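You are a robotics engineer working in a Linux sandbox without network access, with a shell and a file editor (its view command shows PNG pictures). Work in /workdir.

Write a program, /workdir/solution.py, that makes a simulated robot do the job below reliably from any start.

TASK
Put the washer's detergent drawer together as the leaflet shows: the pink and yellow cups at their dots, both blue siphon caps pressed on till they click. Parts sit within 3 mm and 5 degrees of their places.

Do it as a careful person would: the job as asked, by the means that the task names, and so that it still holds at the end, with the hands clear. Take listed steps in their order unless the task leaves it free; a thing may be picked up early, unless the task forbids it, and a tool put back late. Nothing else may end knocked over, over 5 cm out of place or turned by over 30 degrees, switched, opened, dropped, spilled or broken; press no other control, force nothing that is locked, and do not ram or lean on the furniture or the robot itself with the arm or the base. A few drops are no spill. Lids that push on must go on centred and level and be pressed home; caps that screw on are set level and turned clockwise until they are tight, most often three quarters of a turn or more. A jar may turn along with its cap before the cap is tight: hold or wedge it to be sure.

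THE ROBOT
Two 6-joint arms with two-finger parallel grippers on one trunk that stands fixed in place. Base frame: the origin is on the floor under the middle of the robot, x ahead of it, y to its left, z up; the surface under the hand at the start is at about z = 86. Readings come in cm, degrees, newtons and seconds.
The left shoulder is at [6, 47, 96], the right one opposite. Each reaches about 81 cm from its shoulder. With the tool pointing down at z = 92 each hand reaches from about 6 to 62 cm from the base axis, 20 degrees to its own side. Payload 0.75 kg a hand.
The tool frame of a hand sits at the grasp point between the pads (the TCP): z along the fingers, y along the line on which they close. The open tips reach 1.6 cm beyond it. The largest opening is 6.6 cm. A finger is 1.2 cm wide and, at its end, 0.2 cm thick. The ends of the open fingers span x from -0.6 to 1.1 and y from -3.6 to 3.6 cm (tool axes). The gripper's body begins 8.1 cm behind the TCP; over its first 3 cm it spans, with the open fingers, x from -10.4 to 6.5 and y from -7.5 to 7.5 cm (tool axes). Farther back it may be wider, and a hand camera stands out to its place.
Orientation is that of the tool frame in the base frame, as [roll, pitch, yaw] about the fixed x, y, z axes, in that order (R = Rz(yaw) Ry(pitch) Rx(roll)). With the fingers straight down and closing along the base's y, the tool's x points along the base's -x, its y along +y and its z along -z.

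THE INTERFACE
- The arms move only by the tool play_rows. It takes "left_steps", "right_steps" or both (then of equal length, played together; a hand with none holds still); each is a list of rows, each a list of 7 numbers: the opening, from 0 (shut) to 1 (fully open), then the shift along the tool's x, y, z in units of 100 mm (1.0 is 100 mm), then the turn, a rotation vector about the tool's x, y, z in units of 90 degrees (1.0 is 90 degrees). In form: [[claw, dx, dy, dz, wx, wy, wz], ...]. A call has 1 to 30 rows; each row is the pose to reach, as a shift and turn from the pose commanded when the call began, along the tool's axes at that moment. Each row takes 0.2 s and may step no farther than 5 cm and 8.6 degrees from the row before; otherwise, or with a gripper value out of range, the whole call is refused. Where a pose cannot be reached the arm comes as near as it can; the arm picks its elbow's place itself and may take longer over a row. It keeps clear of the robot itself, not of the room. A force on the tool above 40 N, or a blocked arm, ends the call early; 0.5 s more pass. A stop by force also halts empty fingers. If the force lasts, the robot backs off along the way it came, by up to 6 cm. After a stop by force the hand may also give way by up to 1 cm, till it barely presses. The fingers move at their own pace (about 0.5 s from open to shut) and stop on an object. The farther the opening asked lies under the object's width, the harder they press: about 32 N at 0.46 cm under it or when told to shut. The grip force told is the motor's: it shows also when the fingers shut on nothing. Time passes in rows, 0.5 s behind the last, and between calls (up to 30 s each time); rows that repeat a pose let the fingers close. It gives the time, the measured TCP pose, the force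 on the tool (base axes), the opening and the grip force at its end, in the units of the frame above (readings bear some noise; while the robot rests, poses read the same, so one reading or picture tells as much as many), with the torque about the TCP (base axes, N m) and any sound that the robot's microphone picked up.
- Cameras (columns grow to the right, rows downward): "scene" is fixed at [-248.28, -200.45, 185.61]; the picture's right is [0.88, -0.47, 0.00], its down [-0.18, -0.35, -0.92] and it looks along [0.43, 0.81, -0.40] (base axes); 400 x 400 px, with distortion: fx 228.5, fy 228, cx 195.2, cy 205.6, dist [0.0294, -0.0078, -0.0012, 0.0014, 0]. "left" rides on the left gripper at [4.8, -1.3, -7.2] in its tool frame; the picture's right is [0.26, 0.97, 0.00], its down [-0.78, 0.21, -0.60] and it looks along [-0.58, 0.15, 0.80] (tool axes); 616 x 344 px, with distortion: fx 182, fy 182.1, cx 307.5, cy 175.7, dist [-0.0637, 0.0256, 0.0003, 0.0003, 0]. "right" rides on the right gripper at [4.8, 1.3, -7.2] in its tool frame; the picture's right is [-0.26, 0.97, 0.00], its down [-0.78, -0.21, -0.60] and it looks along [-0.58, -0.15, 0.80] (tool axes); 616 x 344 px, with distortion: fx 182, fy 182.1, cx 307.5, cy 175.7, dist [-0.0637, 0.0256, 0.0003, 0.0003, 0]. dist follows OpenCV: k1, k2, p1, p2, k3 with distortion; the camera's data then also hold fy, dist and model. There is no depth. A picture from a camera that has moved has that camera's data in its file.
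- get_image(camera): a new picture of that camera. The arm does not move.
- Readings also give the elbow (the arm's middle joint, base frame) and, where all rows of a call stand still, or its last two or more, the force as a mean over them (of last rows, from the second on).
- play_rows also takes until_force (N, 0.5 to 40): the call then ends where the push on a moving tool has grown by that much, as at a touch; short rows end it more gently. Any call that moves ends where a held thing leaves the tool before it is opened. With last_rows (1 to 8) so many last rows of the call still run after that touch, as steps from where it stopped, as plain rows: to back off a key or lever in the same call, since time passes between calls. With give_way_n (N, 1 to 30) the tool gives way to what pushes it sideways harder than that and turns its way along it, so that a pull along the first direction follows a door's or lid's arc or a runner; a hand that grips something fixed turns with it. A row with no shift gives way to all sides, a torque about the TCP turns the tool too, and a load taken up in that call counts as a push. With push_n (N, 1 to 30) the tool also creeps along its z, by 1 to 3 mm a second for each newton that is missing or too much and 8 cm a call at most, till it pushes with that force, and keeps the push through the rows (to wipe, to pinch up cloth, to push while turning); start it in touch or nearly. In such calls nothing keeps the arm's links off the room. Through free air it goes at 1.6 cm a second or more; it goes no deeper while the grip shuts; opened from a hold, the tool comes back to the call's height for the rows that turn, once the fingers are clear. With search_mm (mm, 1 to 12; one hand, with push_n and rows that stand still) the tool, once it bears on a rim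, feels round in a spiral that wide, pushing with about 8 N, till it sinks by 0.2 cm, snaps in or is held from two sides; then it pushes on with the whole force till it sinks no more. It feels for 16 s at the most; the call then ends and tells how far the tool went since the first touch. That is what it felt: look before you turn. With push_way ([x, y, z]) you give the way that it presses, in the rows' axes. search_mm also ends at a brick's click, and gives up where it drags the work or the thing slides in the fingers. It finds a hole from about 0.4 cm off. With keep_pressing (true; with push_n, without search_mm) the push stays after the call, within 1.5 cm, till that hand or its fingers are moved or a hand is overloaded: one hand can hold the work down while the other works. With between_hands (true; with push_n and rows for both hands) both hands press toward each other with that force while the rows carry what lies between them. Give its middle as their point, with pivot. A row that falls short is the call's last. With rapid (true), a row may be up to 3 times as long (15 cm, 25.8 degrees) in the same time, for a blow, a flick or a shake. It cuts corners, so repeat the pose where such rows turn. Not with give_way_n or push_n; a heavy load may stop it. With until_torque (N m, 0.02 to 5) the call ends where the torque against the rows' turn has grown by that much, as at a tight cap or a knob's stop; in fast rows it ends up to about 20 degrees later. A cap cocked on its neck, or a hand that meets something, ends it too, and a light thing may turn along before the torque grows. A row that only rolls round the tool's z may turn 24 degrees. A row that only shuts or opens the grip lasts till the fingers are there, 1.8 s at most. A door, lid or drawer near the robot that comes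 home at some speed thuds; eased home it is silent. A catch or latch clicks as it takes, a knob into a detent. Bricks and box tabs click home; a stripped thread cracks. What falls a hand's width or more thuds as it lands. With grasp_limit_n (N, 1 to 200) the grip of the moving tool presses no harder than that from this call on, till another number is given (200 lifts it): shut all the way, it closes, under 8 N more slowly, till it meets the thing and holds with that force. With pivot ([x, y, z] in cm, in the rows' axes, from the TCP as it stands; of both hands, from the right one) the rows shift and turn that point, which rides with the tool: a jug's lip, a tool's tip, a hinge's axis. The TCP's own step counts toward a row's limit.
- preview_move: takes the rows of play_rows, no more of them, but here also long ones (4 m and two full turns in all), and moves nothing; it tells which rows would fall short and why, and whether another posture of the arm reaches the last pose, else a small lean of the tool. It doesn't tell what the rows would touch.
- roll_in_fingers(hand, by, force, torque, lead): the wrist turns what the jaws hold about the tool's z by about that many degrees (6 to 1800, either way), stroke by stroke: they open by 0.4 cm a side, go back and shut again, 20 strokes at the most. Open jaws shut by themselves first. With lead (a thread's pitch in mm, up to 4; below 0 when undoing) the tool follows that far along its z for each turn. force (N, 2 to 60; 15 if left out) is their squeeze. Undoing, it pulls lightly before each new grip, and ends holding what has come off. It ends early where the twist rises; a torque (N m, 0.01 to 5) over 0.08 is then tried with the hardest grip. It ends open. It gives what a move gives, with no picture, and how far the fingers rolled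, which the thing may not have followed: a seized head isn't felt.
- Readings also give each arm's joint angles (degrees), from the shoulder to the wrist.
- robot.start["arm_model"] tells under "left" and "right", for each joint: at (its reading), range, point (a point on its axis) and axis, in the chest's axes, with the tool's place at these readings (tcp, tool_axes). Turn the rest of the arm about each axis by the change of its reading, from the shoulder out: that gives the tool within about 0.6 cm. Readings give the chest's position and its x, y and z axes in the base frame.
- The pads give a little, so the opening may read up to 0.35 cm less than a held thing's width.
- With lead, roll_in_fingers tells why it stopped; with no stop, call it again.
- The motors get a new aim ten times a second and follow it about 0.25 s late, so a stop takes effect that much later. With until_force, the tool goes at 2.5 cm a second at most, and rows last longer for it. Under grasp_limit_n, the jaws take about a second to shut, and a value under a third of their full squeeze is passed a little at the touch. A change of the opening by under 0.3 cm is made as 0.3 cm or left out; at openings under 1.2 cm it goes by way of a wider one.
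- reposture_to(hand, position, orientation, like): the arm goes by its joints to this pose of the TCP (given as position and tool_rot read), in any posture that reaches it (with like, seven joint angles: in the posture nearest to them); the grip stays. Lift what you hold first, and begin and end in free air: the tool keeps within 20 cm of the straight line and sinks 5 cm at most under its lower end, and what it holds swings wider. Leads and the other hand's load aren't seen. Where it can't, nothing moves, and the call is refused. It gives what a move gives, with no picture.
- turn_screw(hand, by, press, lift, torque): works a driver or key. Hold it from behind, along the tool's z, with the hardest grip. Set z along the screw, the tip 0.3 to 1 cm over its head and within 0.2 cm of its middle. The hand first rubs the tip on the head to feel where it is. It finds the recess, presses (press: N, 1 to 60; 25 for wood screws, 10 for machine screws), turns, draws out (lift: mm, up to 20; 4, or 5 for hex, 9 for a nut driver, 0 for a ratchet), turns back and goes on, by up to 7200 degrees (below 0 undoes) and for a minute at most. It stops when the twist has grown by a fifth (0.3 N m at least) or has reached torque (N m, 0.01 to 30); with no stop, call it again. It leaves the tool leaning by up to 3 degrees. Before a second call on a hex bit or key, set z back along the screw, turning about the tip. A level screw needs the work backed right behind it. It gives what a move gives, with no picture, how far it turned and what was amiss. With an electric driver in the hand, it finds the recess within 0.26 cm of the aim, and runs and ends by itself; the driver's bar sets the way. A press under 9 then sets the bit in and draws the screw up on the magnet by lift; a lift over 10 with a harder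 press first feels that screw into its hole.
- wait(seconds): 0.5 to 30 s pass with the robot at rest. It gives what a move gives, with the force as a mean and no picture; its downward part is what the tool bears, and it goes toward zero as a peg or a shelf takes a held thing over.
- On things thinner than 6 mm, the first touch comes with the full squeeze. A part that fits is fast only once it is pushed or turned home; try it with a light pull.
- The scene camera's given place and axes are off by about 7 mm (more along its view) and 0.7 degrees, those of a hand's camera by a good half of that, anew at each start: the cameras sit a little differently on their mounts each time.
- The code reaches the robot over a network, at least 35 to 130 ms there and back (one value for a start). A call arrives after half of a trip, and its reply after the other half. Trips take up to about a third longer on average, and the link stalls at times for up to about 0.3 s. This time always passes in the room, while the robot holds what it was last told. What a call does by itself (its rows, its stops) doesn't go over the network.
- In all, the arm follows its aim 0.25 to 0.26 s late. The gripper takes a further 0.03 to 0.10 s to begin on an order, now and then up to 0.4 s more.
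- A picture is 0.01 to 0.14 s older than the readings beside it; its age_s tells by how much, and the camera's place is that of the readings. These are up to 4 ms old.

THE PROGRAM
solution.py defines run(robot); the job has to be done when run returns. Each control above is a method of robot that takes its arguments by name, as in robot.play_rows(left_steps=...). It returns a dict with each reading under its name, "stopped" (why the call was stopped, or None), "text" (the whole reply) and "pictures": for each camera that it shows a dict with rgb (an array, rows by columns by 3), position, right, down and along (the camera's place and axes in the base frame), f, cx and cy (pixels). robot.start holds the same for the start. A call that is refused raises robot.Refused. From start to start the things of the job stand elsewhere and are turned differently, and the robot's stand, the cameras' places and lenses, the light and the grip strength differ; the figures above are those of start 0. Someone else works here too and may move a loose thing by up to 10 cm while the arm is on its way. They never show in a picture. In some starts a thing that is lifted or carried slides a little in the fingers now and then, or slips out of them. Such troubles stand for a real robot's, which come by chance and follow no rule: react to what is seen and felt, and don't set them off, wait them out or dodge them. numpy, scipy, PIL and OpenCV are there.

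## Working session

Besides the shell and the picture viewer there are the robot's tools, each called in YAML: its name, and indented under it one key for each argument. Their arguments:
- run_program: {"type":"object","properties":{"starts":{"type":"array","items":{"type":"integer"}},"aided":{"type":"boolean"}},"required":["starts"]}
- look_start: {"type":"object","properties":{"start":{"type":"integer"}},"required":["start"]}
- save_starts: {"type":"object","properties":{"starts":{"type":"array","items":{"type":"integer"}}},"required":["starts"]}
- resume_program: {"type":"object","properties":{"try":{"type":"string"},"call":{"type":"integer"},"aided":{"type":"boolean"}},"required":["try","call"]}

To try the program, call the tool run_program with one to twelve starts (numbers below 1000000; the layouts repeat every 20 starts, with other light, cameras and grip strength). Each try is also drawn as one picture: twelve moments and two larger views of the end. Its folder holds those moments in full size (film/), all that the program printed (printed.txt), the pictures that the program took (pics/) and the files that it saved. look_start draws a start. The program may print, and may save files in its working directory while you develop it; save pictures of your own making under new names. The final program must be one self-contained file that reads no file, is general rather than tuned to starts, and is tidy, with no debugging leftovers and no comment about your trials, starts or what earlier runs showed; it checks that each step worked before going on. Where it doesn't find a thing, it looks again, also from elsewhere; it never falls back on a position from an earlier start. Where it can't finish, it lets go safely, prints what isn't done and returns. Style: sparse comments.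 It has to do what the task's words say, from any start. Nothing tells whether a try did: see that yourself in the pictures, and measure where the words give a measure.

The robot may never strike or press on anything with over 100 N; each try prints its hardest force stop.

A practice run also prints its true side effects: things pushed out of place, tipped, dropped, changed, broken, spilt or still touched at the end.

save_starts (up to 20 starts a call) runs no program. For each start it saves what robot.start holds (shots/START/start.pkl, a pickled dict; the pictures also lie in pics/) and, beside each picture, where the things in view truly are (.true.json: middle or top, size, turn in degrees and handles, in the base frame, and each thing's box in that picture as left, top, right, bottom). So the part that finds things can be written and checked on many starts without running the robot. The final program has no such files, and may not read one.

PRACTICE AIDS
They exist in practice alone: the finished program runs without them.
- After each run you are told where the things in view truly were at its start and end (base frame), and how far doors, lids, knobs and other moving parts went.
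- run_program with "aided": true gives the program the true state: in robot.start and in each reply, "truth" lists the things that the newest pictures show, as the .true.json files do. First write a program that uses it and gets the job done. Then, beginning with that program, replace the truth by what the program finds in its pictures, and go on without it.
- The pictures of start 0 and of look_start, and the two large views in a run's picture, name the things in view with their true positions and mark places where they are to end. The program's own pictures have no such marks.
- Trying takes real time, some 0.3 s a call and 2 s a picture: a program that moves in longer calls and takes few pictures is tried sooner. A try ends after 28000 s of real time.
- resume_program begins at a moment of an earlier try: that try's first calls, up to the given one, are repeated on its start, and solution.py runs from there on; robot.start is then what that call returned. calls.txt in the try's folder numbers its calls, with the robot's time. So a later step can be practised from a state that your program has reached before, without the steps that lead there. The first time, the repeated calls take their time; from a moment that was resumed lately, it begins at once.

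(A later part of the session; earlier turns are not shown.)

```bash
cd /workdir; cat src/j_find.py src/k_world.py; cat dev/b2.py
```

```text
def agreement(kind, found, screens):
    """How well a fit explains the picture, from 0 to 1: edges met in the worst direction, times the colour's fill."""
    T, _, _, share, seen = found
    view = seen.view
    power = seen.weight[:, None] * seen.J[:, :3] ** 2
    slack = 0.03 * power.sum()
    worst = ((seen.met @ power + slack * share) / (power.sum(0) + slack)).min()
    C = apply(T, kind.core)
    uv = view.project(C)[None]
    shown = view.open_at(uv)[0]
    for S, boxes in screens:
        shown[shown] &= ~hidden(apply(inv(S), C[shown]), inv(S)[:3, 3], boxes)
    fill = view.pick(view.tone[kind.shape.colour], uv)[0][shown].mean() if shown.any() else 0.5
    floor = 0.65 if kind is STRAINER else 0.4  # the strainer's slots show what is behind it
    return (share + worst) / 2 * (floor + (1 - floor) * ramp(fill, 0.1, 0.7))


def edge_maps(view, tone):
    """Edge strength in eight directions, where the given colour is near."""
    scale = 1 / (8 * (view.smooth.mean(2, keepdims=True) + 25))
    gx, gy = [cv2.Sobel(view.smooth, cv2.CV_32F, *order) * scale for order in ((1, 0), (0, 1))]
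    near, maps = 0.15 + 0.85 * cv2.dilate(tone, np.ones((3, 3))), []
    gx, gy = [2 * g - g.mean(2, keepdims=True) * 1.42 for g in (gx, gy)]
    whole = (gx ** 2 + gy ** 2).sum(2)
    for a in np.arange(8) * np.pi / 8:
        power = ((np.cos(a) * gx + np.sin(a) * gy) ** 2).sum(2)
        maps.append((power / (whole + 1e-9)) ** 5 * power / (power + 0.03 ** 2) * near)
    return np.array(maps, np.float32)


def candidates(view, camera, kind, rests, area, screens, count=8):
    """Poses on the bench, within area, where the picture could show the kind, best first."""
    to_camera, unexplained = inv(camera), view.free.copy()
    for S, boxes in screens:
        for box in boxes.reshape(-1, 3, 2):
            corners = apply(S, np.stack(np.meshgrid(*box), -1).reshape(-1, 3))
            if corners[:, 2].min() > 1:
                cv2.fillConvexPoly(unexplained, cv2.convexHull(view.project(corners).round().astype(np.int32)), 0)
    tone = view.tone[kind.shape.colour] * unexplained
    maps, step, found = edge_maps(view, tone), np.clip(kind.radius / 7, 0.35, 1.8), []
    wide = lru_cache(None)(lambda r: np.array([cv2.GaussianBlur(cv2.dilate(m, np.ones((2 * r + 1,) * 2)), (0, 0), 0.6 * r) for m in maps]))
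    cells = np.mgrid[area[0]:area[1]:step, area[2]:area[3]:step, 0:1].reshape(3, -1).T
    for rest in rests:
        C = apply(to_camera, cells + apply(rest, kind.middle))
        uv = view.project(C).round().astype(int)
        inside = (C[:, 2] > 3) & (uv >= 0).all(1) & (uv < view.size).all(1)
        spots = cells[inside][cv2.dilate(tone, np.ones((5, 5)))[uv[inside, 1], uv[inside, 0]] > 0.5]
        upright = tipped(rest) < 1
        period = 360 / len(kind.turns) if upright else 360
        tiles = np.floor(spots[:, :2] / max(8, kind.radius * 1.3)) @ [1000, 1]
        for tile in np.unique(tiles):
            group = spots[tiles == tile]
            middle = group.mean(0)
            distance = np.linalg.norm(camera[:3, 3] - middle - BENCH * Z)
            field = wide(int(np.clip(0.5 * step * view.focal[0] / distance + 0.5, 1, 6)))
            for yaw in np.arange(0, period, min(20, np.degrees(step / kind.radius))):
                T = shift(middle) @ spin(yaw) @ rest
                P, along, _, sort, _ = kind.shape.outline(apply(inv(T), camera[:3, 3]))
                take = np.flatnonzero(sort != CREASE)
                take = take[np.linspace(0, len(take) - 1, 70).astype(int)]
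                C = apply(to_camera @ T, P[take])
                tangent = view.project(apply(to_camera @ T, P[take] + 0.05 * along[take])) - view.project(C)
                way = np.round(np.arctan2(tangent[:, 0], -tangent[:, 1]) * 8 / np.pi).astype(int) % 8
                u, v = np.moveaxis(view.project(C + ((group - middle) @ camera[:3, :3])[:, None]).round().astype(int), 2, 0)
                shown = (u >= 0) & (u < view.size[0]) & (v >= 0) & (v < view.size[1])
                u, v = u * shown, v * shown
                weight = shown * unexplained[v, u] * np.linalg.norm(tangent, axis=1)
                score = (field[way, v, u] * weight).sum(1) / (0.75 * weight.sum(1) + 0.25 * np.linalg.norm(tangent, axis=1).sum())
                found += [(score[k], shift(group[k] - middle) @ T) for k in np.argsort(-score)[:2]]
    chosen = []
    for _, T in sorted(found, key=lambda item: -item[0]):
        if len(chosen) < count and all(apart(kind, T, other) > 2.5 * step for other in chosen):
            chosen.append(T)
    return chosen


def apart(kind, A, B):
    """How far two poses of a kind differ at its corners, at most."""
    corners = kind.skin[[0, -1]]
    return min(np.linalg.norm(apply(A @ turn, corners) - apply(B, corners), axis=1).max() for turn in kind.turns)


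def rate(view, kind, T, cov, screens):
    """Fit a kind near T: (agreement, share of its outline in view, the fit)."""
    found = fit(view, kind.shape, T, cov, screens)
    if not found:
        return 0, 0, None
    return agreement(kind, found, screens), found[4].count / len(kind.shape.outline(inv(found[0])[:3, 3])[0]), found


def detect(view, camera, doubt, kind, poses, screens):
    """Of poses on the bench, and the look-alikes of the best, the one that fits best: (score, pose, length of edge explained)."""
    step = np.clip(kind.radius / 7, 0.5, 1.5)

    def tried(T):
        R = block_diag(T[:3, :3], T[:3, :3])
        cov = R.T @ spread(step, step, 0.2 + 0.15 * doubt, doubt, doubt, np.degrees(step / kind.radius)) @ R
        score, shown, found = rate(view, kind, inv(camera) @ T, cov, screens)
        if not found:
            return 0, T, 0
        return score * min(1, 0.45 + shown), camera @ found[0], found[4].weight @ (found[4].met - 0.25)

    best = max(map(tried, poses), key=first, default=(0, None, 0))
    if best[0] > 0.2:
        best = max([best, *[tried(best[1] @ twin) for twin in kind.twins if tipped(best[1] @ twin @ inv(best[1])) < 30]], key=first)
    return best


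class World:
    """What is known of the arms and the things, kept up to date from pictures."""
    WORK, SHEET = (18, 68, -28, 48), (25, 65, -62, -24)

    def __init__(self, robot):
        self.belief = Belief()
        self.arms = tuple(Arm(robot, side, self.belief) for side in ('left', 'right'))
        self.things = {name: Thing(name, kind, self.belief) for name, kind in KINDS.items()}
        self.shell, self.dots = self.things['shell'], None

    def known(self, *but):
        return [t for t in self.things.values() if t.found() and t not in but]

    def lost(self):
        return [t for t in self.things.values() if t.base is None and t.last is not None]

    def screens(self, arm, thing, *but, near=False):
        to_camera = inv(arm.camera())
        others = [(to_camera @ t.pose(), t.kind) for t in self.known(thing, *but)]
        if near:
            def cone(T, kind):
                middle = apply(T, kind.middle)
                return middle, np.degrees(np.arcsin(min(1, (kind.radius + 1) / np.linalg.norm(middle))))
            axis, half = cone(to_camera @ thing.pose(), thing.kind)
            others = [other for other in others if angle(axis, cone(*other)[0]) < half + cone(*other)[1]]
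        return [(T, kind.shape.boxes) for T, kind in others]

    @staticmethod
    def relation(arm, thing):
        return lambda: inv(arm.camera()) @ thing.pose(), np.r_[arm.slots(), arm.mount, thing.slots()]

    def track(self, arm, view, thing, jolt=None):
        """Update a thing from a view. Gives the agreement, or None if too little of it shows. It may have moved by jolt."""
        cover = self.things['cover']
        kind, *lid = (COVERED, cover) if thing is self.shell and cover.fixed else (thing.kind,)
        relation, screens = self.relation(arm, thing), self.screens(arm, thing, *lid, near=True)
        T, cov = self.belief.expect(*relation)
        if Sighting(view, kind.shape, T, screens).count < max(15, 0.15 * len(kind.shape.outline(inv(T)[:3, 3])[0])):
            return None
        score, _, found = rate(view, kind, T, cov, screens)
        for sigmas in () if jolt is None else (jolt, 2.5 * jolt):
            other, _, moved = rate(view, kind, T, cov + thing.scatter(*sigmas), screens)
            if other > max(score + 0.07, 1.35 * score * bool(thing.carrier), FAIR if sigmas is jolt else GOOD):
                thing.doubt(*sigmas)
                score, found = other, moved
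            if score > GOOD:
                break
        if jolt is not None and thing.carrier is not arm and score < SURE - 0.05:
            A = self.belief.slope(*relation)[1][:, arm.offsets]
            other, _, moved = rate(view, kind, T, cov + A @ A.T + thing.scatter(*jolt), screens)
            if other > max(score + 0.12, SURE):
                self.belief.fade(arm.offsets, 1, np.eye(6))
                thing.doubt(*jolt)
                score, found = other, moved
                note('RECAL', thing.name)
        if kind.twins and not thing.carrier and not thing.sided and tipped(thing.pose()) < 30:
            A = block_diag(*[thing.kind.twins[0][:3, :3]] * 2)
            other, _, moved = rate(view, thing.kind, T @ thing.kind.twins[0], A.T @ cov @ A + spread(0.3, 0.3, 0, 0, 0, 3), screens)
            thing.lead = min(0.4, thing.lead + (score - other) * (max(score, other) > GOOD))
            if thing.lead < -0.05 and other > max(score, GOOD):
                thing.rest(arm.camera() @ moved[0], 1, 4)
                score, found, thing.lead = other, moved, 0
                note('TWIN', thing.name)
        if score > (GOOD if jolt is None else FAIR):
            self.belief.absorb(*relation, *found[:3])
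        return score

    def anchor(self, arm, view):
        """The shell's walls look the same all along: try it shifted lengthwise, judging by the parts in it too. Tells whether it moved."""
        shell, base, along = self.shell, self.shell.base, self.shell.pose()[:3, 0]
        group, close = [t for t in self.known() if shell in (t, t.carrier)], spread(0.2, 0.15, 0.15, 0.7, 0.7, 0.7)

        def support(step):
            shell.base = shift(step * along) @ base
            fits = [fit(view, t.kind.shape, inv(arm.camera()) @ t.pose(), close, self.screens(arm, t, near=True)) for t in group]
            shell.base = base
            return sum(found[4].weight @ (found[4].met - 0.3) for found in fits if found)

        now = max(map(support, (-0.5, 0, 0.5)))
        best, step = max((support(step), step) for far in np.arange(1.2, 10, 0.8) for step in (far, -far))
        note('ANCHOR', float(now), float(best), float(step))
        if best < max(now, 20) * 1.2 + 15:
            return False
        T = inv(arm.camera()) @ shift(step * along) @ shell.pose()
        self.belief.fade(arm.offsets, 1, np.eye(6))
        shell.doubt(step / 2, step / 2, 0, 0, 0, 2)
        self.belief.absorb(*self.relation(arm, shell), T, np.linalg.inv(4 * close), np.zeros(6))
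        for thing in group[::-1]:
            self.track(arm, view, thing)
        note('SHIFTED')
        return True

    def by_shell(self, kind, T, margin):
        """Whether a part at T is over the shell, or within a margin round it."""
        return self.shell.found() and (np.abs(apply(inv(self.shell.pose()) @ T, kind.middle)[:2]) < SHELL.shape.high[:2] + margin).all()

    def search(self, arm, view, thing, area, beat):
        """Look for a thing anywhere in an area of the bench, and move it there if it scores over beat."""
        riders = [t for t in self.things.values() if t.carrier is thing]
        kind, camera, screens = thing.kind, arm.camera(), self.screens(arm, thing, *riders)
        thing.sided = thing is self.shell and bool(self.dots)
        if thing.sided:
            kind = kind.laden([(t.kind, t.local()) for t in riders])
        poses, gate, block = [], self.things['gate'], self.things['block']
        slots = [shift([x, 0, 0.5]) for x in (-2.3, 2.3)]
        if kind is BLOCK:
            poses = [gate.pose() @ inv(slot) for slot in slots if gate.found() and not gate.carrier]
        elif kind is STRAINER:
            poses = [block.pose() @ slot for slot in slots if block.found()]
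            poses = [T for T in poses if not gate.found() or np.linalg.norm((T - gate.pose())[:3, 3]) > 2]
        if kind not in (BLOCK, STRAINER) or thing.last is not None:
            poses += candidates(view, camera, kind, kind.rests[:kind.usual], area, screens)
        poses += [T for T in (thing.last, thing.pose() if thing.found() else None) if T is not None]
        if thing.sided:
            poses = [T if T[:3, 0] @ poses[-1][:3, 0] > 0 else T @ thing.kind.twins[0] for T in poses]
        if kind is GATE and not thing.fallen:
            screens = self.screens(arm, thing, block) + [(inv(camera), np.array([[0, 99, -99, 99, 0, BENCH + 1.7]]))]
        doubt = np.sqrt(np.trace(self.belief.expect(arm.camera, np.r_[arm.slots(), arm.mount])[1][3:5, 3:5]))
        doubt, falls, perches = 6 if thing.fallen and kind.leans else np.clip(doubt, 0.5, 3), [], []
        if thing.fallen and thing.last is not None:
            x, y, _ = apply(thing.last, kind.middle)
            near = x - 11, x + 11, y - 11, y + 11
            falls = [candidates(view, camera, kind, [rest], near, screens, 5) for rest in kind.falls]
            if self.by_shell(kind, thing.last, 5):
                perches = [T for T in candidates(view, camera, kind, kind.perches, near, (), 30) if self.by_shell(kind, T, 2)][:14]
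        options = [detect(view, camera, doubt, kind, group, screens) for group in (poses, *falls)] + [detect(view, camera, 8, kind, perches, screens)]
        thing.fallen and note('OPTIONS', thing.name, *[np.array([o[0], o[2]]) for o in options])
        best = max(zip(options, [1.25, *[1] * len(falls), 0.85]), key=lambda pair: pair[0][0] * pair[0][2] * pair[1])[0]
        score, T, _ = best
        if score <= max(beat, 0.55 * (kind is CAP)):
            return 0
        if best is options[-1]:
            thing.put(T, None, 1, 1, 1, 8, 8, 8)
            thing.perched = True
        else:
            thing.rest(T, 2, 10, score > SURE)
        relation = self.relation(arm, thing)
        found = fit(view, kind.shape, inv(camera) @ T, spread(0.1, 0.1, 0.1, 0.5, 0.5, 0.5), screens)
        if found:
            self.belief.absorb(*relation, *found[:3])
        thing.score, thing.lead = score, 0.05
        return score

    def link(self, arm, view):
        """Tie an arm to the things that only the other one has seen, by the sighting that makes the most of them fit."""
        camera, belief, options = arm.camera(), self.belief, []
        before = belief.x, belief.P
        loose = [t for t in self.known() if not t.carrier and np.trace(belief.expect(*self.relation(arm, t))[1][:3, :3]) > 4]
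        for thing in loose:
            kind, (x, y, _) = thing.kind, thing.middle()
            poses = candidates(view, camera, kind, kind.rests[:kind.usual], (x - 7, x + 7, y - 7, y + 7), (), 4)
            score, T, _ = detect(view, camera, 3, kind, poses, ())
            if score > GOOD:
                seen = inv(camera) @ shift(apply(T, kind.middle) - thing.middle()) @ thing.pose()
                belief.absorb(*self.relation(arm, thing), seen, spread(2, 2, 2, 0, 0, 0), np.zeros(6))
                rates = [rate(view, t.kind, *belief.expect(*self.relation(arm, t)), self.screens(arm, t, near=True)) for t in loose]
                options.append((sum(max(0, score - FAIR) * shown for score, shown, _ in rates), belief.x, belief.P))
                note('LINK', thing.name, float(score), float(options[-1][0]))
                belief.x, belief.P = before
        if options:
            _, belief.x, belief.P = max(options, key=first)

    def scan(self, arm, wanted=None):
        """One picture: follow what is known, and search for what is unknown or in doubt."""
        view = arm.picture()
        self.link(arm, view)
        for thing in sorted(self.known(), key=lambda t: -t.score):
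            score = self.track(arm, view, thing)
            if score is not None and score < FAIR:
                thing.score, thing.lead = min(thing.score - 0.05, SURE - 0.05), thing.lead / 2
        for thing in wanted or self.things.values():
            if thing.carrier is None and thing.score < SURE:
                self.search(arm, view, thing, self.SHEET if thing.kind is LEAFLET else self.WORK, max(GOOD, thing.score + 0.02 + max(0, thing.lead) / 2))
        return view


FAIR, GOOD, SURE = 0.3, 0.38, 0.5
exec(open('dev/ana.py').read())
L=load(sys.argv[1]); ims=[]; lab=[]
for e in pics(L):
    if str(e['n']) in sys.argv[2:]:
        J,arm=before(e); v=arm.picture(); t=J.shell
        rel=J.relation(arm,t); T,cov=J.belief.expect(*rel)
        s,shown,found=rate(v,t.kind,T,cov+t.scatter(*t.jolt()),J.screens(arm,t,near=True))
        print(e['n'],s,shown,found[3],np.percentile(arm.wood,70,axis=0),len(arm.wood))
        ims.append(overlay(v,found[4],1.3)); lab.append(f"{e['n']} {s:.2f}")
        ims.append(cv2.resize(cv2.cvtColor((v.tone['pale']*255).astype(np.uint8),cv2.COLOR_GRAY2BGR),ims[-1].shape[1::-1])); lab.append('pale')
sheet(ims,2,labels=lab)
```

```bash
cd /workdir; export OMP_NUM_THREADS=1; cat dev/ana.py | head -60; python dev/b2.py 037_start208 58 67 76 85 121
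```

```text
exec(open('dev/lay.py').read())
exec(compile(open('dev/harness.py').read(),'harness','exec'))
CLS=globals().get('Job',Crew)
class Fake:
    class Refused(Exception): pass
    def get_image(s,camera): return {'pictures':{camera:s.pic}}
def load(run):
    run=run if os.path.isdir(run) else glob.glob(f'runs/{run}')[0]
    return pickle.load(open(run+'/log.pkl','rb'))
def pics(L): return [e for e in L if e['k']=='pic']
def decode(e):
    p=dict(e['pic']); p['rgb']=cv2.imdecode(np.frombuffer(p['rgb'],np.uint8),1); return p
def before(e):
    "world just before picture e; arm.picture() gives it"
    r=Fake(); r.pic=decode(e); J=restore(e['pre'],r,CLS); return J,J.arms[e['side']=='right']
def after(L,e):
    "world as the program had it after picture e, put back to the arm's pose of e"
    k=[i for i,x in enumerate(L) if x is e][0]
    nxt=next(x.get('post') or x.get('pre') or x.get('state') for x in L[k:] if (x is not e and x['k'] in('pic','mark')) or x.get('post'))
    r=Fake(); r.pic=decode(e); J=restore(nxt,r,CLS); return J,J.arms[e['side']=='right']
def truths(t):
    t=t['things'] if isinstance(t,dict) else t
    return [(KIND[o['name']][1],true_pose(o),o) for o in t or [] if o['name'] in KIND]
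def errs(J,tr):
    out=''
    for n,t in J.things.items():
        n=n[:3]+n[-1]*(t.kind is CAP)
        if t.base is None: out+=f' {n} -'; continue
        c=[T for k,T,*_ in tr if k is t.kind]
        if t.kind is CAP: e=min([np.linalg.norm(t.middle()-apply(T,CAP.middle)) for T in c] or [-1])
        else: e=min([apart(t.kind,t.pose(),T) for T in c] or [-1])
        out+=f' {n} {t.score:.2f}/{e:.1f}'
    return out
def draw(J,arm,v,sc=1.3,r=0,only=None):
    im=big(v,sc)
    for t in J.known():
        if only is None or t.name in only: dots(im,Sighting(v,t.kind.shape,inv(arm.camera())@t.pose(),J.screens(arm,t,near=True)).uv,sc,(0,0,255),r)
    return im
def alltruth(L):
    d={}
    for e in pics(L):
        for k,T,o in truths(e['truth']): d[(o['name'],tuple(o['centre']))]=(k,T,o)
    return list(d.values())
58 0.2753383232941746 0.46 0.31914652301085533 [0.062 0.148] 1
67 0.2459883953006301 0.48133333333333334 0.28978099182159356 [0.062 0.148] 1
76 0.20745706026571886 0.4853723404255319 0.25927890099604683 [0.062 0.148] 1
85 0.2943409168393575 0.4748677248677249 0.32549611703361275 [0.062 0.148] 1
121 0.15441940741628374 0.5536261491317671 0.30261443515225556 [0.062 0.148] 1
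```

```bash
cd /workdir; cat src/l_crew.py src/n_hands.py
```

```text
class Crew(World):
    """Moves the arms about the bench and takes the pictures that find the things."""
    LOOKOUTS = ((1, 0, 8, 26, -12, 31), (1, -5, 22, 22, -30, 32), (1, 10, 15, 35, -8, 27),
                (0, 0, 8, 26, 16, 31), (0, 0, 15, 36, 14, 26), (0, -10, 5, 28, 6, 22))

    def __init__(self, robot):
        super().__init__(robot)
        self.field, self.busy = Field(20, 60, np.array([[40, -20], [40, 35]])), None

    def scene(self, *but):
        standing = [(t.kind, t.pose()) for t in self.known(*but) if not isinstance(t.carrier, Arm)]
        return Scene(standing + [(t.kind, t.last) for t in self.lost()], self.field)

    def held(self, arm):
        return next((t for t in self.known() if t.carrier is arm), None)

    def load(self, arm):
        thing = self.held(arm)
        return thing and apply(thing.local(), thing.kind.skin)

    def check_grip(self, arm):
        if arm.grasp and arm.empty():
            raise Lost(f'the {self.held(arm).name} slipped out')

    @staticmethod
    def home(arm):
        inward = -25 * np.sign(arm.chain.shoulder[1])
        return arm.chain.ik(aimed(inward, 0, [*(arm.chain.shoulder + 22 * rot(Z, inward)[:, 0])[:2], BENCH + 32]))

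    def travel(self, arm, goal):
        """Take an arm to joint angles, the other one out of the way first."""
        if self.busy not in (None, arm):
            self.park()
        self.busy = arm
        for _ in range(3):
            arrived = arm.follow(route(arm, goal, self.scene(), self.load(arm)), hold=1)
            self.check_grip(arm)
            if arrived:
                return
        raise Trouble('the arm is blocked')

    def park(self):
        if self.busy:
            self.travel(self.busy, self.home(self.busy))
        self.busy = None

    def rise(self):
        """Lift both hands above everything on the bench, with nothing known of it yet."""
        for arm in self.arms:
            T = arm.pose()
            outward = unit((T[:3, 3] - arm.chain.shoulder) * [1, 1, 0])
            leaning = pose(rot(np.cross(outward, Z), 20) @ T[:3, :3], T[:3, 3])
            arm.follow([raised(arm.chain, leaning, BENCH + 31 - T[2, 3])])
        for arm in self.arms:
            arm.follow([self.home(arm)])

    def overview(self, side, yaw, tilt, x, y, height, wanted=None):
        arm = self.arms[side]
        arm.open()
        q = raised(arm.chain, aimed(yaw, tilt, [x, y, BENCH + height]), 0)
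        if q is not None and min(self.scene().room(arm.chain, q, 6.6, self.load(arm))) > 1.5:
            self.travel(arm, q)
            self.view = self.scan(arm, wanted)

    def survey(self):
        self.rise()
        for place in self.LOOKOUTS:
            self.overview(*place)
        P = np.vstack([apply(t.pose(), t.kind.skin) for t in self.known() if t.kind is not LEAFLET])
        back = (apply(self.shell.pose(), SHELL.skin) if self.shell.found() else P)[:, 0].max()
        self.field = Field(self.front_edge(P[:, 0].min()), back, P)
        note('FIELD', self.field.front, back, self.field.backs.max(), P[:, 0].min())
        if self.things['leaflet'].score < SURE:
            self.overview(1, -15, 25, 20, -35, 35, [self.things['leaflet']])

    def front_edge(self, nearest):
        """Where the bench ends: at a step in brightness a little in front of the nearest thing."""
        G = np.mgrid[nearest - 5:nearest + 2:0.25, -20:40:2, BENCH:BENCH + 1][..., 0].transpose(1, 2, 0)
        uv = self.view.project(apply(inv(self.busy.camera()), G))
        light, shown = np.log(self.view.pick(self.view.smooth.mean(2), uv) + 5), self.view.open_at(uv)
        rise = np.percentile((light[4:] - light[:-4]) * (shown[4:] & shown[:-4]), 65, axis=1)
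        return G[np.flatnonzero(rise > 0.7 * rise.max()).max() + 1, 0, 0] if rise.max() > 0.15 else nearest

    def look(self, arm, *things):
        """One picture to update some things; gives how well each agreed."""
        self.view = arm.picture()
        return [self.track(arm, self.view, t, None if t.fixed else np.array(t.jolt())) for t in things]

    def expect(self, arm, thing):
        """Look at a thing that ought to be in view; gives how well it agreed, or None if too little of it shows."""
        score, = self.look(arm, thing)
        if thing is self.shell and self.dots and self.anchor(arm, self.view):
            score = self.track(arm, self.view, thing)
        if score is not None and score < FAIR:
            thing.forget()
            raise Lost(f'the {thing.name} is not where it was')
        return score

    def inspect(self, point, distance, way=None):
        """Point a camera at a spot; gives its arm, or None if none gets there."""
        scene = self.scene()
        options = [(cost + (arm is not self.busy) + 4 * bool(arm.grasp), arm, q) for arm in self.arms
                   for cost, q in islice(vantages(arm, point, distance, scene, way, self.load(arm)), 1)]
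        if options:
            _, arm, q = min(options, key=first)
            arm.open()
            self.travel(arm, q)
            return arm

    def locate(self, thing):
        """Find a thing: from round its last place, then from all over the bench. Tells whether it did."""
        wanted = [self.things['block']] * (thing.kind is STRAINER) + [thing]

        def views():
            for distance, way in ((22, None), (18, [0.3, 0.5, -1]), (18, [0.3, -0.5, -1])) * (thing.last is not None):
                arm = self.inspect(apply(thing.last, thing.kind.middle), distance, way)
                yield arm and self.scan(arm, wanted)
            yield from (self.overview(*place, wanted) for place in self.LOOKOUTS[::-1])

        for count, _ in enumerate(views()):
            note('LOCATE', thing.name, count, float(thing.score))
            if thing.score > (SURE if count < 2 else GOOD):
                return True
        return False


class Hands(Crew):
    """Picks things up, puts them down and fits them into the shell."""

    def hover(self, arm, tool, rises):
        """Go above a tool pose, by the first of the rises that leaves room."""
        scene, load = self.scene(), self.load(arm)
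        postures = [q for q in (raised(arm.chain, tool, rise) for rise in rises) if q is not None]
        if not postures:
            raise Trouble('a pose is out of reach')
        self.travel(arm, max(postures, key=lambda q: min(0.8, *scene.room(arm.chain, q, arm.span(), load))))

    def take(self, thing, way):
        arm, grasp, kind = way.arm, way.grasp, thing.kind
        grip = inv(thing.pose()) @ way.tools[0]
        arm.opening = 6.6
        self.hover(arm, way.tools[0], (6, 8, 11))
        self.expect(arm, thing)
        scene, q = self.scene(), arm.chain.ik(thing.pose() @ grip)
        if q is None:
            raise Trouble('a pose is out of reach')
        arm.opening = max(np.minimum(6.6, grasp.width + np.array([kind.slack, 1.3, NARROW])), key=lambda o: min(0.25, scene.room(arm.chain, q, o)[0]))
        arm.line(shift(2.3 * Z) @ thing.pose() @ grip, stride=1.5)
        self.expect(arm, thing)
        for _ in range(3):
            arm.line(thing.pose() @ grip, stride=0.7)
            self.look(arm, thing)
            note('grip miss', log6(inv(thing.pose() @ grip) @ arm.pose()))
            if np.abs(log6(inv(thing.pose() @ grip) @ arm.pose())[:3]).max() < 0.2:
                break
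        before = inv(arm.pose()) @ thing.pose()
        arm.fingers(0, grasp_limit_n=kind.force)
        note('width', arm.width, grasp.width, arm.reply[arm.side + '_grip_force'])
        if not -0.5 < arm.width - grasp.width < 0.6:
            thing.doubt(*thing.jolt())
            thing.upset()
            raise Lost(f'the grip on the {thing.name} missed')
        ideal = inv(grasp.tool) @ kind.nearest(inv(grasp.tool), before)
        slip = log6(shift(-PAD) @ before @ inv(ideal) @ shift(PAD)) * [1, 0, 1, 0, 1, 0]
        thing.put(shift(PAD) @ exp6(slip) @ shift(-PAD) @ ideal, arm, 0.08, 0.04, 0.08, 0.7, 1.2, 0.7)
        arm.grasp, thing.fallen = grasp, False

    def lift(self, arm, rise):
        q = raised(arm.chain, arm.pose(), rise)
        if q is None:
            raise Trouble('a pose is out of reach')
        try:
            arm.line(shift(1.5 * Z) @ arm.pose(), arm.chain.fk(q), stride=1.2)
        except Trouble:  # at the edge of its reach the arm cannot go straight up
            arm.follow([q], stride=1.2)
        self.check_grip(arm)

    def steer(self, arm, thing, *poses, **options):
        """Move the held thing through poses."""
        went = arm.line(*[T @ inv(thing.local()) for T in poses], **options)
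        self.check_grip(arm)
        return went

    def carry(self, arm, thing, T, rise, rises):
        """Take the held thing above T; gives its turn about T that suits the arm."""
        way = best_way(Holds([arm], thing.kind, T, rise, False, self.scene(), [arm.grasp]))
        if way.cost == np.inf:
            raise Trouble(f'the {thing.name} cannot be put there')
        turn = thing.kind.nearest(T, way.tools[0] @ thing.local())
        self.hover(arm, T @ turn @ inv(thing.local()), rises)
        thing.doubt(0.06, 0.01, 0.08, 0.2, 1, 0.2)
        return turn

    def release(self, arm):
        width, arm.grasp = arm.width, None
        arm.fingers(width + RELEASE + 0.1)

    def set_down(self, arm, thing, spot):
        T = spot @ self.carry(arm, thing, spot, 3, (3, 5))
        self.look(arm, thing)
        self.steer(arm, thing, shift(0.1 * Z) @ T, stride=0.7, free=False)
        T, hooked = thing.pose(), arm.grasp.fee
        self.release(arm)
        thing.rest(T, 0.3, 10 if thing.kind is CAP else 3)
        thing.upset()
        arm.fingers(arm.opening + 0.5)
        if hooked:
            arm.line(arm.pose() @ shift(-2 * Z))
        self.lift(arm, 5)
        if hooked:
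            thing.forget()
        else:
            self.expect(arm, thing)

    def slide(self, arm, spot):
        shell = self.shell
        self.steer(arm, shell, *shift(0.25 * Z) @ sweep(shell.pose(), spot), spot, stride=1.5, free=False)
        T = shell.pose()
        self.release(arm)
        shell.rest(T, 0.3, 2)
        self.lift(arm, 6)
        self.expect(arm, shell)

    def insert(self, arm, thing, base, seat, side, nudge):
        """Lower a thing into its seat on base: one edge dips in first and finds its wall, the rest follows as it levels."""
        travel, lean, nod, aside, stops, enough, shy, rails = ENTRIES[thing.kind]
        slant = np.array([np.sign(nod) * side, side, 0]) * aside

        def go(*steps, touching=True):
            poses = [shift(seat[:3, 3] + push * slant + height * Z + (nudge + shy * X) * (height > travel - 1)) @
                     pose(rot([-lean, nod, 0], side * tilt) @ seat[:3, :3]) for height, push, tilt in steps]
            went = self.steer(arm, thing, *[base.pose() @ T for T in poses], stride=0.3 if len(steps) > 1 else 0.6, free=not touching,
                              **{'until_force': 18} if touching else {})
            if touching:
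                self.shell.doubt(0.1, 0.1, 0, 0, 0, 0.7)
                thing.doubt(0.04, 0.01, 0.04, 0.3, 1, 0.3)
            self.look(arm, *dict.fromkeys((self.shell, base, thing)))
            miss = (inv(base.pose()) @ thing.pose() - poses[-1])[:3, 3]
            note('GO', thing.name, np.array(steps[-1]), 'miss', miss, log6(inv(base.pose()) @ thing.pose() @ inv(poses[-1]))[3:], 'F', arm.reply[arm.side + '_wrist_force'][2])
            return miss if went else miss + 9 * Z

        def passed(steps):
            height = steps[-1][0]
            for _ in range(3 if rails and height == travel else 1):
                astray, _, short = go(*steps)
                if abs(astray) < 0.17 or short > 0.38:
                    break
            if rails and height > 0 and abs(astray) > 0.45:
                return False
            if rails and 0.6 < short < travel - 1 and height == 0:
                short = go((-0.8, 0, 0))[2] - 0.8
            return short < (0.38 if height else enough) or rails and height > 0 and height + short < travel - 1

        for _ in range(4):
            if (np.abs(go((travel + 0.55 + (0.08 if shy else 0.04) * lean, -1, 1), touching=False)) < [0.12, 0.14, 0.4]).all():
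                break
        stages = [[(height, 0, 0)] for height in (*stops, 0)]
        if lean:
            depth = max(travel - 0.9, 0)
            stages = [[(travel, -1, 1)], [(travel - 0.05, 0.6, 1), ((travel + depth) / 2, 0.8, 0.5), (depth, 0.9, 0)], *stages]
        if all(map(passed, stages)):
            return True
        self.steer(arm, thing, shift((BENCH + seat[2, 3] + travel + 1 - thing.pose()[2, 3] + FLOOR) * Z) @ thing.pose(), free=False)
        thing.doubt(*np.multiply(0.6, thing.jolt()))
        self.shell.doubt(0.2, 0.2, 0, 0, 0, 1)
        self.look(arm, self.shell, thing)
        return False

    def fit_in(self, arm, thing, base, seat):
        shell, planned = self.shell, self.shell.pose()
        seat = seat @ self.carry(arm, thing, base.pose() @ seat, 6, BENCH + RIM_HEIGHT - (base.pose() @ seat)[2, 3] + np.array([2, 3.5, 5]))
        self.expect(arm, shell)
        self.look(arm, *dict.fromkeys((base, thing)))
        mark('above ' + thing.name)
        tool = base.pose() @ seat @ inv(thing.local())
        side = np.sign(-tool[:3, 2] @ base.pose()[:3, 1] + 1e-6)
        lean, nod = ENTRIES[thing.kind][1:3]
        leant = [base.pose() @ shift(seat[:3, 3] + 6 * Z) @ pose(rot([-lean, nod, 0], s) @ seat[:3, :3]) @ inv(thing.local()) for s in (side, -side)]
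        strain = arm.chain.strain(arm.chain.solve(np.array(leant)))
        sides = [s for s, cost in zip((side, -side), strain) if cost <= strain.min() + 2]
        unsure = unit(tool[:3, 0] @ base.pose()[:3, :3] * [1, 1, 0]) if thing.kind is CAP else X
        for side, step in zip(sides * 4, (0, 0, 0.15, -0.15)):
            if self.insert(arm, thing, base, seat, side, step * unsure):
                break
            arm.grasp = thing.kind.grasp_like(inv(thing.local()), arm.grasp.width)
            if abs(arm.grasp.tilt) > 45:
                raise Trouble(f'the {thing.name} has turned in the fingers')
            if apart(SHELL, planned, shell.pose()) > 1.2:
                raise Lost('the shell has been pushed along')
        else:
            raise Trouble(f'the {thing.name} does not go in')
        self.release(arm)
        thing.put(inv(shell.pose()) @ base.pose() @ seat, shell, 0.12, 0.12, 0.3, 2, 2, 1.5)
        shell.doubt(0.05, 0.05, 0, 0, 0, 0.3)
        self.lift(arm, 4.5)

    def press(self, thing):
        """Press a cap home with the shut fingertips; tells whether it clicked."""
        scene, top = self.scene(), apply(thing.pose(), 3.7 * Z)
        aims = [(tilt, aimed(yaw, tilt, top) @ shift([-0.39 - 0.04 * min(tilt, 10), 0, -1.6])) for yaw in range(0, 360, 15) for tilt in range(0, 36, 5)]
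        options = [(arm.chain.strain(q) + (tilt / 20) ** 2 + 0.5 * (arm is not self.busy), arm, T, q)
                   for arm in self.arms for (tilt, T), q in zip(aims, arm.chain.solve(np.array([T for _, T in aims])))]
        for cost, arm, tool, q in sorted(options, key=first):
            if cost == np.inf:
                raise Trouble(f'the {thing.name} is out of reach')
            if scene.room(arm.chain, q, 0)[1] > 1.5:
                break
        note('press', arm.side, cost, tipped(tool @ pose(rot(X, 180))))
        arm.opening = 3.5
        self.hover(arm, tool, (2.5, 4))
        self.expect(arm, self.shell)
        self.look(arm, thing)
        tool = shift(apply(thing.pose(), 3.7 * Z) - top) @ tool
        arm.opening, clicks = 0, arm.clicks
        arm.line(shift(Z) @ tool, hold=3)
        if arm.line(shift(-0.1 * Z) @ tool, stride=0.4, free=False):
            note('touch', arm.reading[:3, 3], np.array(arm.reply[arm.side + '_wrist_force']))
            arm.bear_down()
        self.lift(arm, 3)
        arm.fingers(4)
        self.shell.doubt(0.4, 0.4, 0, 0, 0, 1.5)
        self.look(arm, self.shell, thing)
        return arm.clicks > clicks
```

```bash
cd /workdir; cat src/m_plan.py src/o_job.py
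```

```text
def blindness(kind):
    """By grasp, what it costs that the camera sees the part only from above, or no longer sees its seat."""
    tilt = np.array([grasp.tilt for grasp in kind.grasps])
    grazing = (tilt - 22) / 7 if kind is PANEL else (tilt - 28) / 10
    return np.where(np.abs(tilt) > 45, np.inf, np.maximum(0, -tilt / 13) ** 2 * ENTRIES[kind].rails + np.maximum(0, grazing) ** 2)


class Planner:
    """Chooses the next pick and place: a part to its seat, or else a move that makes that easier."""
    EASY, HARD, DETOUR = 6.5, 20, 10

    def __init__(self, arms, loose, riding, seats, field, penalty, held=None):
        """loose holds poses on the bench by name; those riding in the shell and the open seats are in the shell's frame."""
        self.arms, self.loose, self.riding, self.seats, self.field = arms, loose, riding, seats, field
        self.penalty, self.held, self.memo = penalty, held, {}

    def at(self, name, state):
        return state[name] if name in state else state['shell'] @ self.riding[name]

    def scene(self, state, *but):
        poses = {n: self.at(n, state) for n in (*state, *self.riding) if n in state or 'shell' not in but}
        return Scene([(KINDS[n], T) for n, T in poses.items() if n not in but and T is not self.loose.get(self.held)], self.field)

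    def holds(self, name, T, rise, picking, state, but=()):
        """Holds of a thing at T; checked for room among state, if that is given."""
        if name == self.held and T is self.loose[name]:
            return Held(self.arms, KINDS[name])
        key = name, T.tobytes(), picking, but
        if state is self.loose and key in self.memo:
            return self.memo[key]
        scene = state and self.scene(state, name, *but)
        if state and name == 'shell':
            scene = scene.plus(*[(KINDS[n], T @ seat) for n, seat in self.riding.items()])
        found = Holds(self.arms, KINDS[name], T, rise, picking, scene)
        if self.held and name == 'shell':
            found.bound[[bool(arm.grasp) for arm in self.arms]] = np.inf
        if state is self.loose:
            self.memo[key] = found
        return found

    def seating(self, name, state, check, mover=None):
        """The way from a part's place to its seat. Unless check is set, room is only checked where mover does not matter."""
        T, seat = self.at(name, state), state['shell'] @ self.seats[name]
        if check:
            ends = self.holds(name, T, 3, True, state), self.holds(name, seat, 6, False, state)
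        else:
            ends = (self.holds(name, T, 3, True, None if mover == name or name not in state else self.loose, (mover,)),
                    self.holds(name, seat, 6, False, None if mover == 'shell' else self.loose, (mover,)))
        return best_way(*ends, extra=self.penalty[name] + blindness(KINDS[name]) + (self.footing(state) if name == 'panel' else 0))

    def footing(self, state):
        """What it costs that the panel, in its seat, comes close to other things or to the bench's edge."""
        seat = state['shell'] @ self.seats['panel']
        gap = self.scene(state, 'shell', 'panel').gaps(apply(seat, PANEL.skin)).min()
        return np.inf if gap < 0 else 6 * max(0, 1 - gap) ** 2 + max(0, self.field.front + 2 - seat[0, 3])

    def handling(self, name):
        """What it costs, in a state, to pick a part up so that it can be stood somewhere."""
        standing = [self.holds(name, T, 3, False, None).bound for T in self.spots(name, KINDS[name].drops, 40)]
        extra = self.penalty[name] + (np.min(standing, 0) if standing else blindness(KINDS[name]))
        return lambda state, check: best_way(self.holds(name, self.at(name, state), 3, True, state if check else None), extra=extra).cost

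    def nearing(self, name, mover):
        """For when no single move is enough: favours real changes that bring a part and its seat closer."""
        def cost(state, check):
            distance = np.linalg.norm((self.at(name, state) - state['shell'] @ self.seats[name])[:3, 3])
            return RNG.uniform(0, 1) + (distance - min(12, apart(KINDS[mover], self.at(mover, self.loose), state[mover]))) / 4
        return cost

    def later(self, name, state):
        others = [n for n in self.seats if n != name and n in state and tipped(state[n]) < 30]
        return sum(min(self.DETOUR, self.seating(n, state, False, 'shell').cost) for n in others)

    def spots(self, name, rests, count, near=()):
        """Free poses on the bench, anywhere or near given ones; for the shell, those to which it can slide."""
        kind, here, scene = KINDS[name], self.at(name, self.loose), self.scene(self.loose, name)
        x0, x1, (y0, y1) = self.field.front, self.field.backs.max(), self.field.sides
        sliding = kind is SHELL
        close = min(1.0, scene.gaps(apply(here, kind.skin)).min() - 0.1) if sliding else 0
        for _ in range(25 * count * bool(rests)):
            T = shift([RNG.uniform(x0, x1), RNG.uniform(y0, y1), 0]) @ spin(RNG.uniform(0, 360)) @ rests[RNG.integers(len(rests))]
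            if near:
                T = near[RNG.integers(len(near))]
                T = shift(T[:3, 3] + RNG.normal(0, 2, 3) * [1, 1, 0]) @ spin(RNG.normal(0, 12)) @ pose(T[:3, :3])
            P = apply(T, kind.skin)
            if P[:, 0].min() < x0 + (3.5 if kind is CAP else -1.2 if kind in (SHELL, COVER) else 1.5) or self.field.beyond(P).max() > 0.5:
                continue
            if sliding and angle(T[:3, 0], here[:3, 0]) > 140:
                continue
            if scene.gaps(P).min() > (1.5 if sliding else 2.5) and (not sliding or all(
                    scene.gaps(apply(between(here, T, f), kind.skin)).min() > close for f in np.linspace(0.05, 0.95, 14))):
                yield T
                count -= 1
                if not count:
                    return

    def gliding(self, T):
        """By arm and grasp: infinity unless the joints can follow the shell's slide to T without a jump."""
        tools = sweep(self.loose['shell'], T)[:, None] @ np.array([grasp.tool for grasp in SHELL.grasps])
        paths = [(arm.chain, arm.chain.solve(tools)) for arm in self.arms]
        return np.array([np.where((np.abs(np.diff(q, axis=0)) < 50).all((0, 2)), chain.strain(q).max(0) / 4, np.inf) for chain, q in paths])

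    def glides(self, T, way):
        scene, chain = self.scene(self.loose, 'shell'), way.arm.chain
        return all(min(scene.room(chain, q, 1)) > 0.3 for q in chain.solve(sweep(self.loose['shell'], T) @ way.grasp.tool)[1:])

    def detour(self, mover, rests, after, fee):
        """The best spot for mover, by the cost of taking it there and of what comes after: (total, mover, way, spot)."""
        here, kind = self.at(mover, self.loose), KINDS[mover]
        pick = self.holds(mover, here, 3, True, self.loose)

        def total(T, check):
            extra = self.penalty[mover] * (mover != self.held) + (self.gliding(T) if kind is SHELL else 0)
            way = best_way(pick, self.holds(mover, T, 3, False, self.loose if check else None), extra=extra)
            if way.cost == np.inf or check and kind is SHELL and not self.glides(T, way):
                return np.inf,
            far = np.linalg.norm((T - here)[:3, 3]) / 40
            return fee + 0.6 * way.cost + far + after({**self.loose, mover: kind.settled(T)}, check), mover, way, T

        best = np.inf,
        for attempt in range(4 * (best_way(pick).cost < np.inf)):
            spots = self.spots(mover, rests, 60, best[3:]) if best[0] < np.inf else self.spots(mover, rests, 300)
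            for bound, T in sorted(((total(T, False)[0], T) for T in spots), key=first)[:60]:
                if bound < best[0] - 0.3:
                    best = min(best, total(T, True), key=first)
            if attempt and best[0] < np.inf:
                break
        return best

    def aside(self, name):
        kind = KINDS[name]
        return self.best([self.detour(name, rests, lambda state, check: 0, fee) for rests, fee in ((kind.drops, 0), (kind.rests[1:], 9))], name)

    def choose(self, name, blind=False):
        """The thing to move next, the way, and its spot on the bench (None for the seat). A blind cap is only laid down anew."""
        kind, loose, here = KINDS[name], self.loose, self.at(name, self.loose)
        if self.held not in (None, name):
            return self.aside(self.held)
        way = Way(np.inf) if blind else self.seating(name, loose, True)
        options = [(way.cost, name, way, None)]
        if way.cost > self.EASY and not blind:
            options.append(self.detour(name, kind.drops, lambda state, check: self.seating(name, state, check, name).cost, 5))
            options.append(self.detour('shell', SHELL.drops, lambda state, check: self.seating(name, state, check, 'shell').cost +
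                                       self.later(name, state), 3 - self.later(name, loose)))
        if min(options, key=first)[0] > self.HARD:
            handling = self.handling(name)
            now = np.inf if blind or self.held else handling(loose, True)
            near = [n for n in loose if n in ('shell', *self.seats) and n != name and np.linalg.norm((loose[n] - here)[:3, 3]) < 25]
            for other in [name] + near * (not self.held):
                lying = tipped(self.at(other, loose)) > 30
                option = self.detour(other, KINDS[other].rests[1:] if lying else KINDS[other].drops, handling, 3 * (other != name))
                if option[0] < now - 1:
                    options.append((option[0] + self.HARD - 8, *option[1:]))
        if min(options, key=first)[0] == np.inf and self.held and not kind.drops:
            return self.aside(name)
        if min(options, key=first)[0] == np.inf and best_way(self.holds(name, here, 3, True, loose)).cost < np.inf:
            options += [self.detour(mover, KINDS[mover].drops, self.nearing(name, mover), 0) for mover in (name, 'shell')]
        return self.best(options, name)

    @staticmethod
    def best(options, name):
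        best = min(options, key=first)
        if best[0] == np.inf:
            raise Trouble(f'no way to handle the {name}')
        return best[1:]


class Job(Hands):
    """Puts the parts into the shell in the leaflet's order."""

    def __init__(self, robot):
        super().__init__(robot)
        self.seats, self.done, self.released, self.clicked = dict(SEATS), [], set(), set()
        self.presses, self.troubles, self.doubts = [], [], {}
        self.penalty = {name: np.zeros((2, len(kind.grasps))) for name, kind in KINDS.items()}

    def planner(self):
        loose = {t.name: t.pose() for t in self.known() if t.carrier is not self.shell} | {t.name: t.last for t in self.lost()}
        riding = {t.name: t.local() for t in self.known() if t.carrier is self.shell}
        held = next((t.name for t in self.known() if t.carrier in self.arms), None)
        return Planner(self.arms, loose, riding, {n: T for n, T in self.seats.items() if n not in self.done}, self.field, self.penalty, held)

    def read_dots(self):
        """Learn from above the shell which dot has which colour."""
        shell, spots = self.shell, np.array([[x, CHANNEL, FLOOR] for x in DOTS])
        arm = self.inspect(apply(shell.pose(), spots.mean(0)), 21, -Z) or self.busy
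        self.expect(arm, shell)

        def vote(T):
            uv = self.view.project(apply(inv(arm.camera()) @ T, spots[:, None] + [[0, 0, 0], X, -X, Y, -Y]))
            pink, yellow = [self.view.pick(self.view.tone[colour] * self.view.free, uv).mean(1) for colour in CUPS]
            return (pink - yellow) @ [1, -1]

        twin = shell.pose() @ SHELL.twins[0]
        note('DOTS', float(vote(shell.pose())), float(vote(twin)))
        if abs(vote(twin)) > abs(vote(shell.pose())) + 0.3:
            shell.rest(twin, 0.5, 2)
        if abs(vote(shell.pose())) < 0.3:
            shell.forget()
            raise Lost('the dots cannot be seen')
        self.dots, shell.sided = list(CUPS)[::int(np.sign(vote(shell.pose())))], True
        self.seats.update({colour: shift(spot) for colour, spot in zip(self.dots, spots)})

    def orient(self, cap):
        """Look at an end of a lying cap, to learn which one is open."""
        for end in sorted((1, -1), key=lambda end: end * cap.pose()[0, 2]):
            arm = self.inspect(cap.middle(), 13, -end * cap.pose()[:3, 2] - 1.1 * Z)
            if arm:
                self.expect(arm, cap)
                T = inv(arm.camera()) @ cap.pose() @ shift((1 + end) * 1.85 * Z)
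                ring = np.array([rot(Z, a)[:, 0] for a in range(0, 360, 20)])
                inner, outer = [np.median(self.view.pick(self.view.smooth.mean(2), self.view.project(apply(T, r * ring))[None])) for r in (0.3, 0.78)]
                facing = angle(end * T[:3, 2], -T[:3, 3])
                note('END', cap.name, end, facing, float(inner / outer))
                if facing < 68:
                    if (inner < 0.8 * outer) == (end > 0):
                        cap.rest(cap.pose() @ shift(3.7 * Z) @ pose(rot(Y, 180)), 0.2, 2)
                    cap.sided = True
                    return

    def sits(self, part):
        """Look whether a part is in its seat; in doubt, look again from better places."""
        arm, seat, scores = self.busy, self.seats[part.name], []
        for again in (None, [0.3, 0, -1], [0.3, 0.6, -1], [0.3, -0.6, -1])[part.kind in (GATE, STRAINER):]:
            if again:
                part.doubt(*part.jolt())
                arm = self.inspect(part.middle(), 16, again) or arm
            seen = self.expect(arm, self.shell)
            score = self.look(arm, part)[0] or 0
            scores.append(score)
            miss = log6(inv(seat @ part.kind.nearest(seat, part.local())) @ part.local())
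            limits = [0.5, 0.5, 0.6, 7.5, 7.5, 360] if part.kind is CAP else [0.3] * 3 + [2.7 if part.kind is COVER else 4.5] * 3
            seated = rate(self.view, part.kind, inv(arm.camera()) @ self.shell.pose() @ seat, spread(0.08, 0.08, 0.08, 0.5, 0.5, 0.6),
                          self.screens(arm, part))[0]
            note('SITS', part.name, score, miss, float(seated))
            clear = score > (GOOD if again else SURE) or len(scores) > 2 and min(scores) > FAIR
            if clear and (seen or again) and ((np.abs(miss) < limits).all() or again and seated > max(GOOD, 0.78 * score)):
                part.put(shift([np.clip((part.local() - seat)[0, 3], -0.1, 0.1), 0, 0]) @ seat, self.shell, 0.07, 0.04, 0.04, 0.4, 0.4, 0.6)
                return True
        if not clear:
            part.upset()
            part.forget()
            raise Lost(f'the {part.name} is not in its seat')
        return False

    def place(self, part):
        """Do the next pick and place that brings a part nearer to its seat."""
        lying = part.kind is CAP and not part.carrier and tipped(part.pose()) > 45
        if lying and not part.sided:
            self.orient(part)
        mover, way, spot = self.planner().choose(part.name, blind=lying and not part.sided)
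        note('PLAN', part.name, mover, way.cost, way.arm.side, way.grasp.tilt, way.grasp.width, None if spot is None else spot[:2, 3])
        try:
            self.move(self.things[mover], way, spot)
        except Trouble as trouble:
            alike = [g.width == way.grasp.width and abs(g.tilt - way.grasp.tilt) <= 10 for g in KINDS[mover].grasps]
            self.penalty[mover][self.arms.index(way.arm)] += (1.5 if isinstance(trouble, Lost) else 5) * np.array(alike)
            raise

    def move(self, thing, way, spot):
        arm = way.arm
        if thing.carrier is not arm:
            self.take(thing, way)
            self.released.discard(thing.name)
            self.clicked.discard(thing.name)
            if thing is self.shell:
                return self.slide(arm, spot)
            self.lift(arm, 3)
            self.look(arm, thing)
        if spot is not None:
            return self.set_down(arm, thing, spot)
        base = self.things[self.dots[thing.name == 'cap 2']] if thing.kind is CAP else self.shell
        seat, clicks = self.seats[thing.name], arm.clicks
        self.fit_in(arm, thing, base, seat if base is self.shell else shift((seat[2, 3] - FLOOR) * Z))
        self.released.add(thing.name)
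        if arm.clicks > clicks:
            self.clicked.add(thing.name)

    def advance(self, part):
        """One step toward having a part in its seat."""
        shell = self.shell
        for thing in dict.fromkeys((shell, *self.things.values())):
            if thing.base is None and (thing.last is not None or thing in (part, shell)) and not self.locate(thing):
                if thing is part and part.name in self.released:
                    part.put(self.seats[part.name], shell, 0.1, 0.1, 0.1, 1, 1, 1)
                    self.doubts[part.name] = 'could not be seen in its seat'
                elif thing in (part, shell):
                    thing.upset()
                    raise Trouble(f'the {thing.name} cannot be found')
                thing.last = None
        if part.perched:
            part.put(inv(shell.pose()) @ part.pose(), shell, 0.4, 0.4, 0.4, 4, 4, 4)
        if not self.dots:
            self.read_dots()
        elif part.carrier is not shell or part.name not in self.doubts and not self.sits(part):
            self.place(part)
        elif part.kind is CAP and part.name not in self.clicked and self.presses.count(part.name) < 3:
            if self.press(part):
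                self.clicked.add(part.name)
            self.presses.append(part.name)
        else:
            if part.kind is CAP and part.name not in self.clicked:
                self.doubts[part.name] = 'was pressed, but not heard to click'
            self.done.append(part.name)
            part.fixed = True

    def recover(self):
        """Bring the working hand to a state from which any step can start."""
        arm = self.busy
        if arm is None:
            return
        thing = self.held(arm)
        if thing and (thing is self.shell or arm.empty()):
            thing.upset()
            thing.forget()
            arm.grasp = None
        if not arm.grasp and arm.opening < min(6, arm.width + 0.3):
            arm.fingers(arm.width + 1)
        rise = BENCH + 13.5 - arm.pose()[2, 3]
        if rise > 0.5:
            with suppress(Trouble):
                self.lift(arm, max(rise, 2))

    def install(self, part):
        for attempt in range(30):
            if attempt % 8 == 7 and part.found() and not part.carrier:
                part.forget()
            mark('next ' + part.name)
            try:
                self.advance(part)
            except Trouble as trouble:
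                note('TROUBLE', trouble)
                self.troubles.append(str(trouble))
                self.recover()
            if part.name in self.done or len(self.troubles) > 20:
                break
        return part.name in self.done

    def review(self):
        """Look the whole drawer over, and take up again any part that no longer shows in its seat."""
        arm = self.inspect(self.shell.middle(), 22, -Z) or self.busy
        self.expect(arm, self.shell)
        scores = {name: self.track(arm, self.view, self.things[name]) for name in ('cover', 'gate', 'strainer', 'panel')}
        note('REVIEW', *[x for item in scores.items() for x in item])
        for name, score in scores.items():
            if score is not None and score < GOOD:
                self.done.remove(name)
                self.things[name].fixed = False
                self.install(self.things[name])

    def leave(self):
        """Put down whatever is still held, and take the hands away."""
        for arm in self.arms:
            for _ in range(3):
                with suppress(Trouble):
                    if self.held(arm):
                        thing = self.held(arm)
                        self.set_down(arm, thing, self.planner().aside(thing.name)[2])
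        for _ in range(3):
            with suppress(Trouble):
                self.recover()
                self.park()

    def work(self):
        try:
            self.survey()
            if all(self.install(self.things[name]) for name in SEATS):
                self.review()
        except Trouble as trouble:
            self.troubles.append(str(trouble))
        self.leave()
        for name, doubt in self.doubts.items():
            print(f'The {name} {doubt}.')
        left = [name for name in SEATS if name not in self.done]
        if left:
            print('Not done:', ', '.join(left) + '.', *[f'Last trouble: {text}.' for text in self.troubles[-1:]])
        elif not self.doubts:
            print('All parts are fitted.')
```

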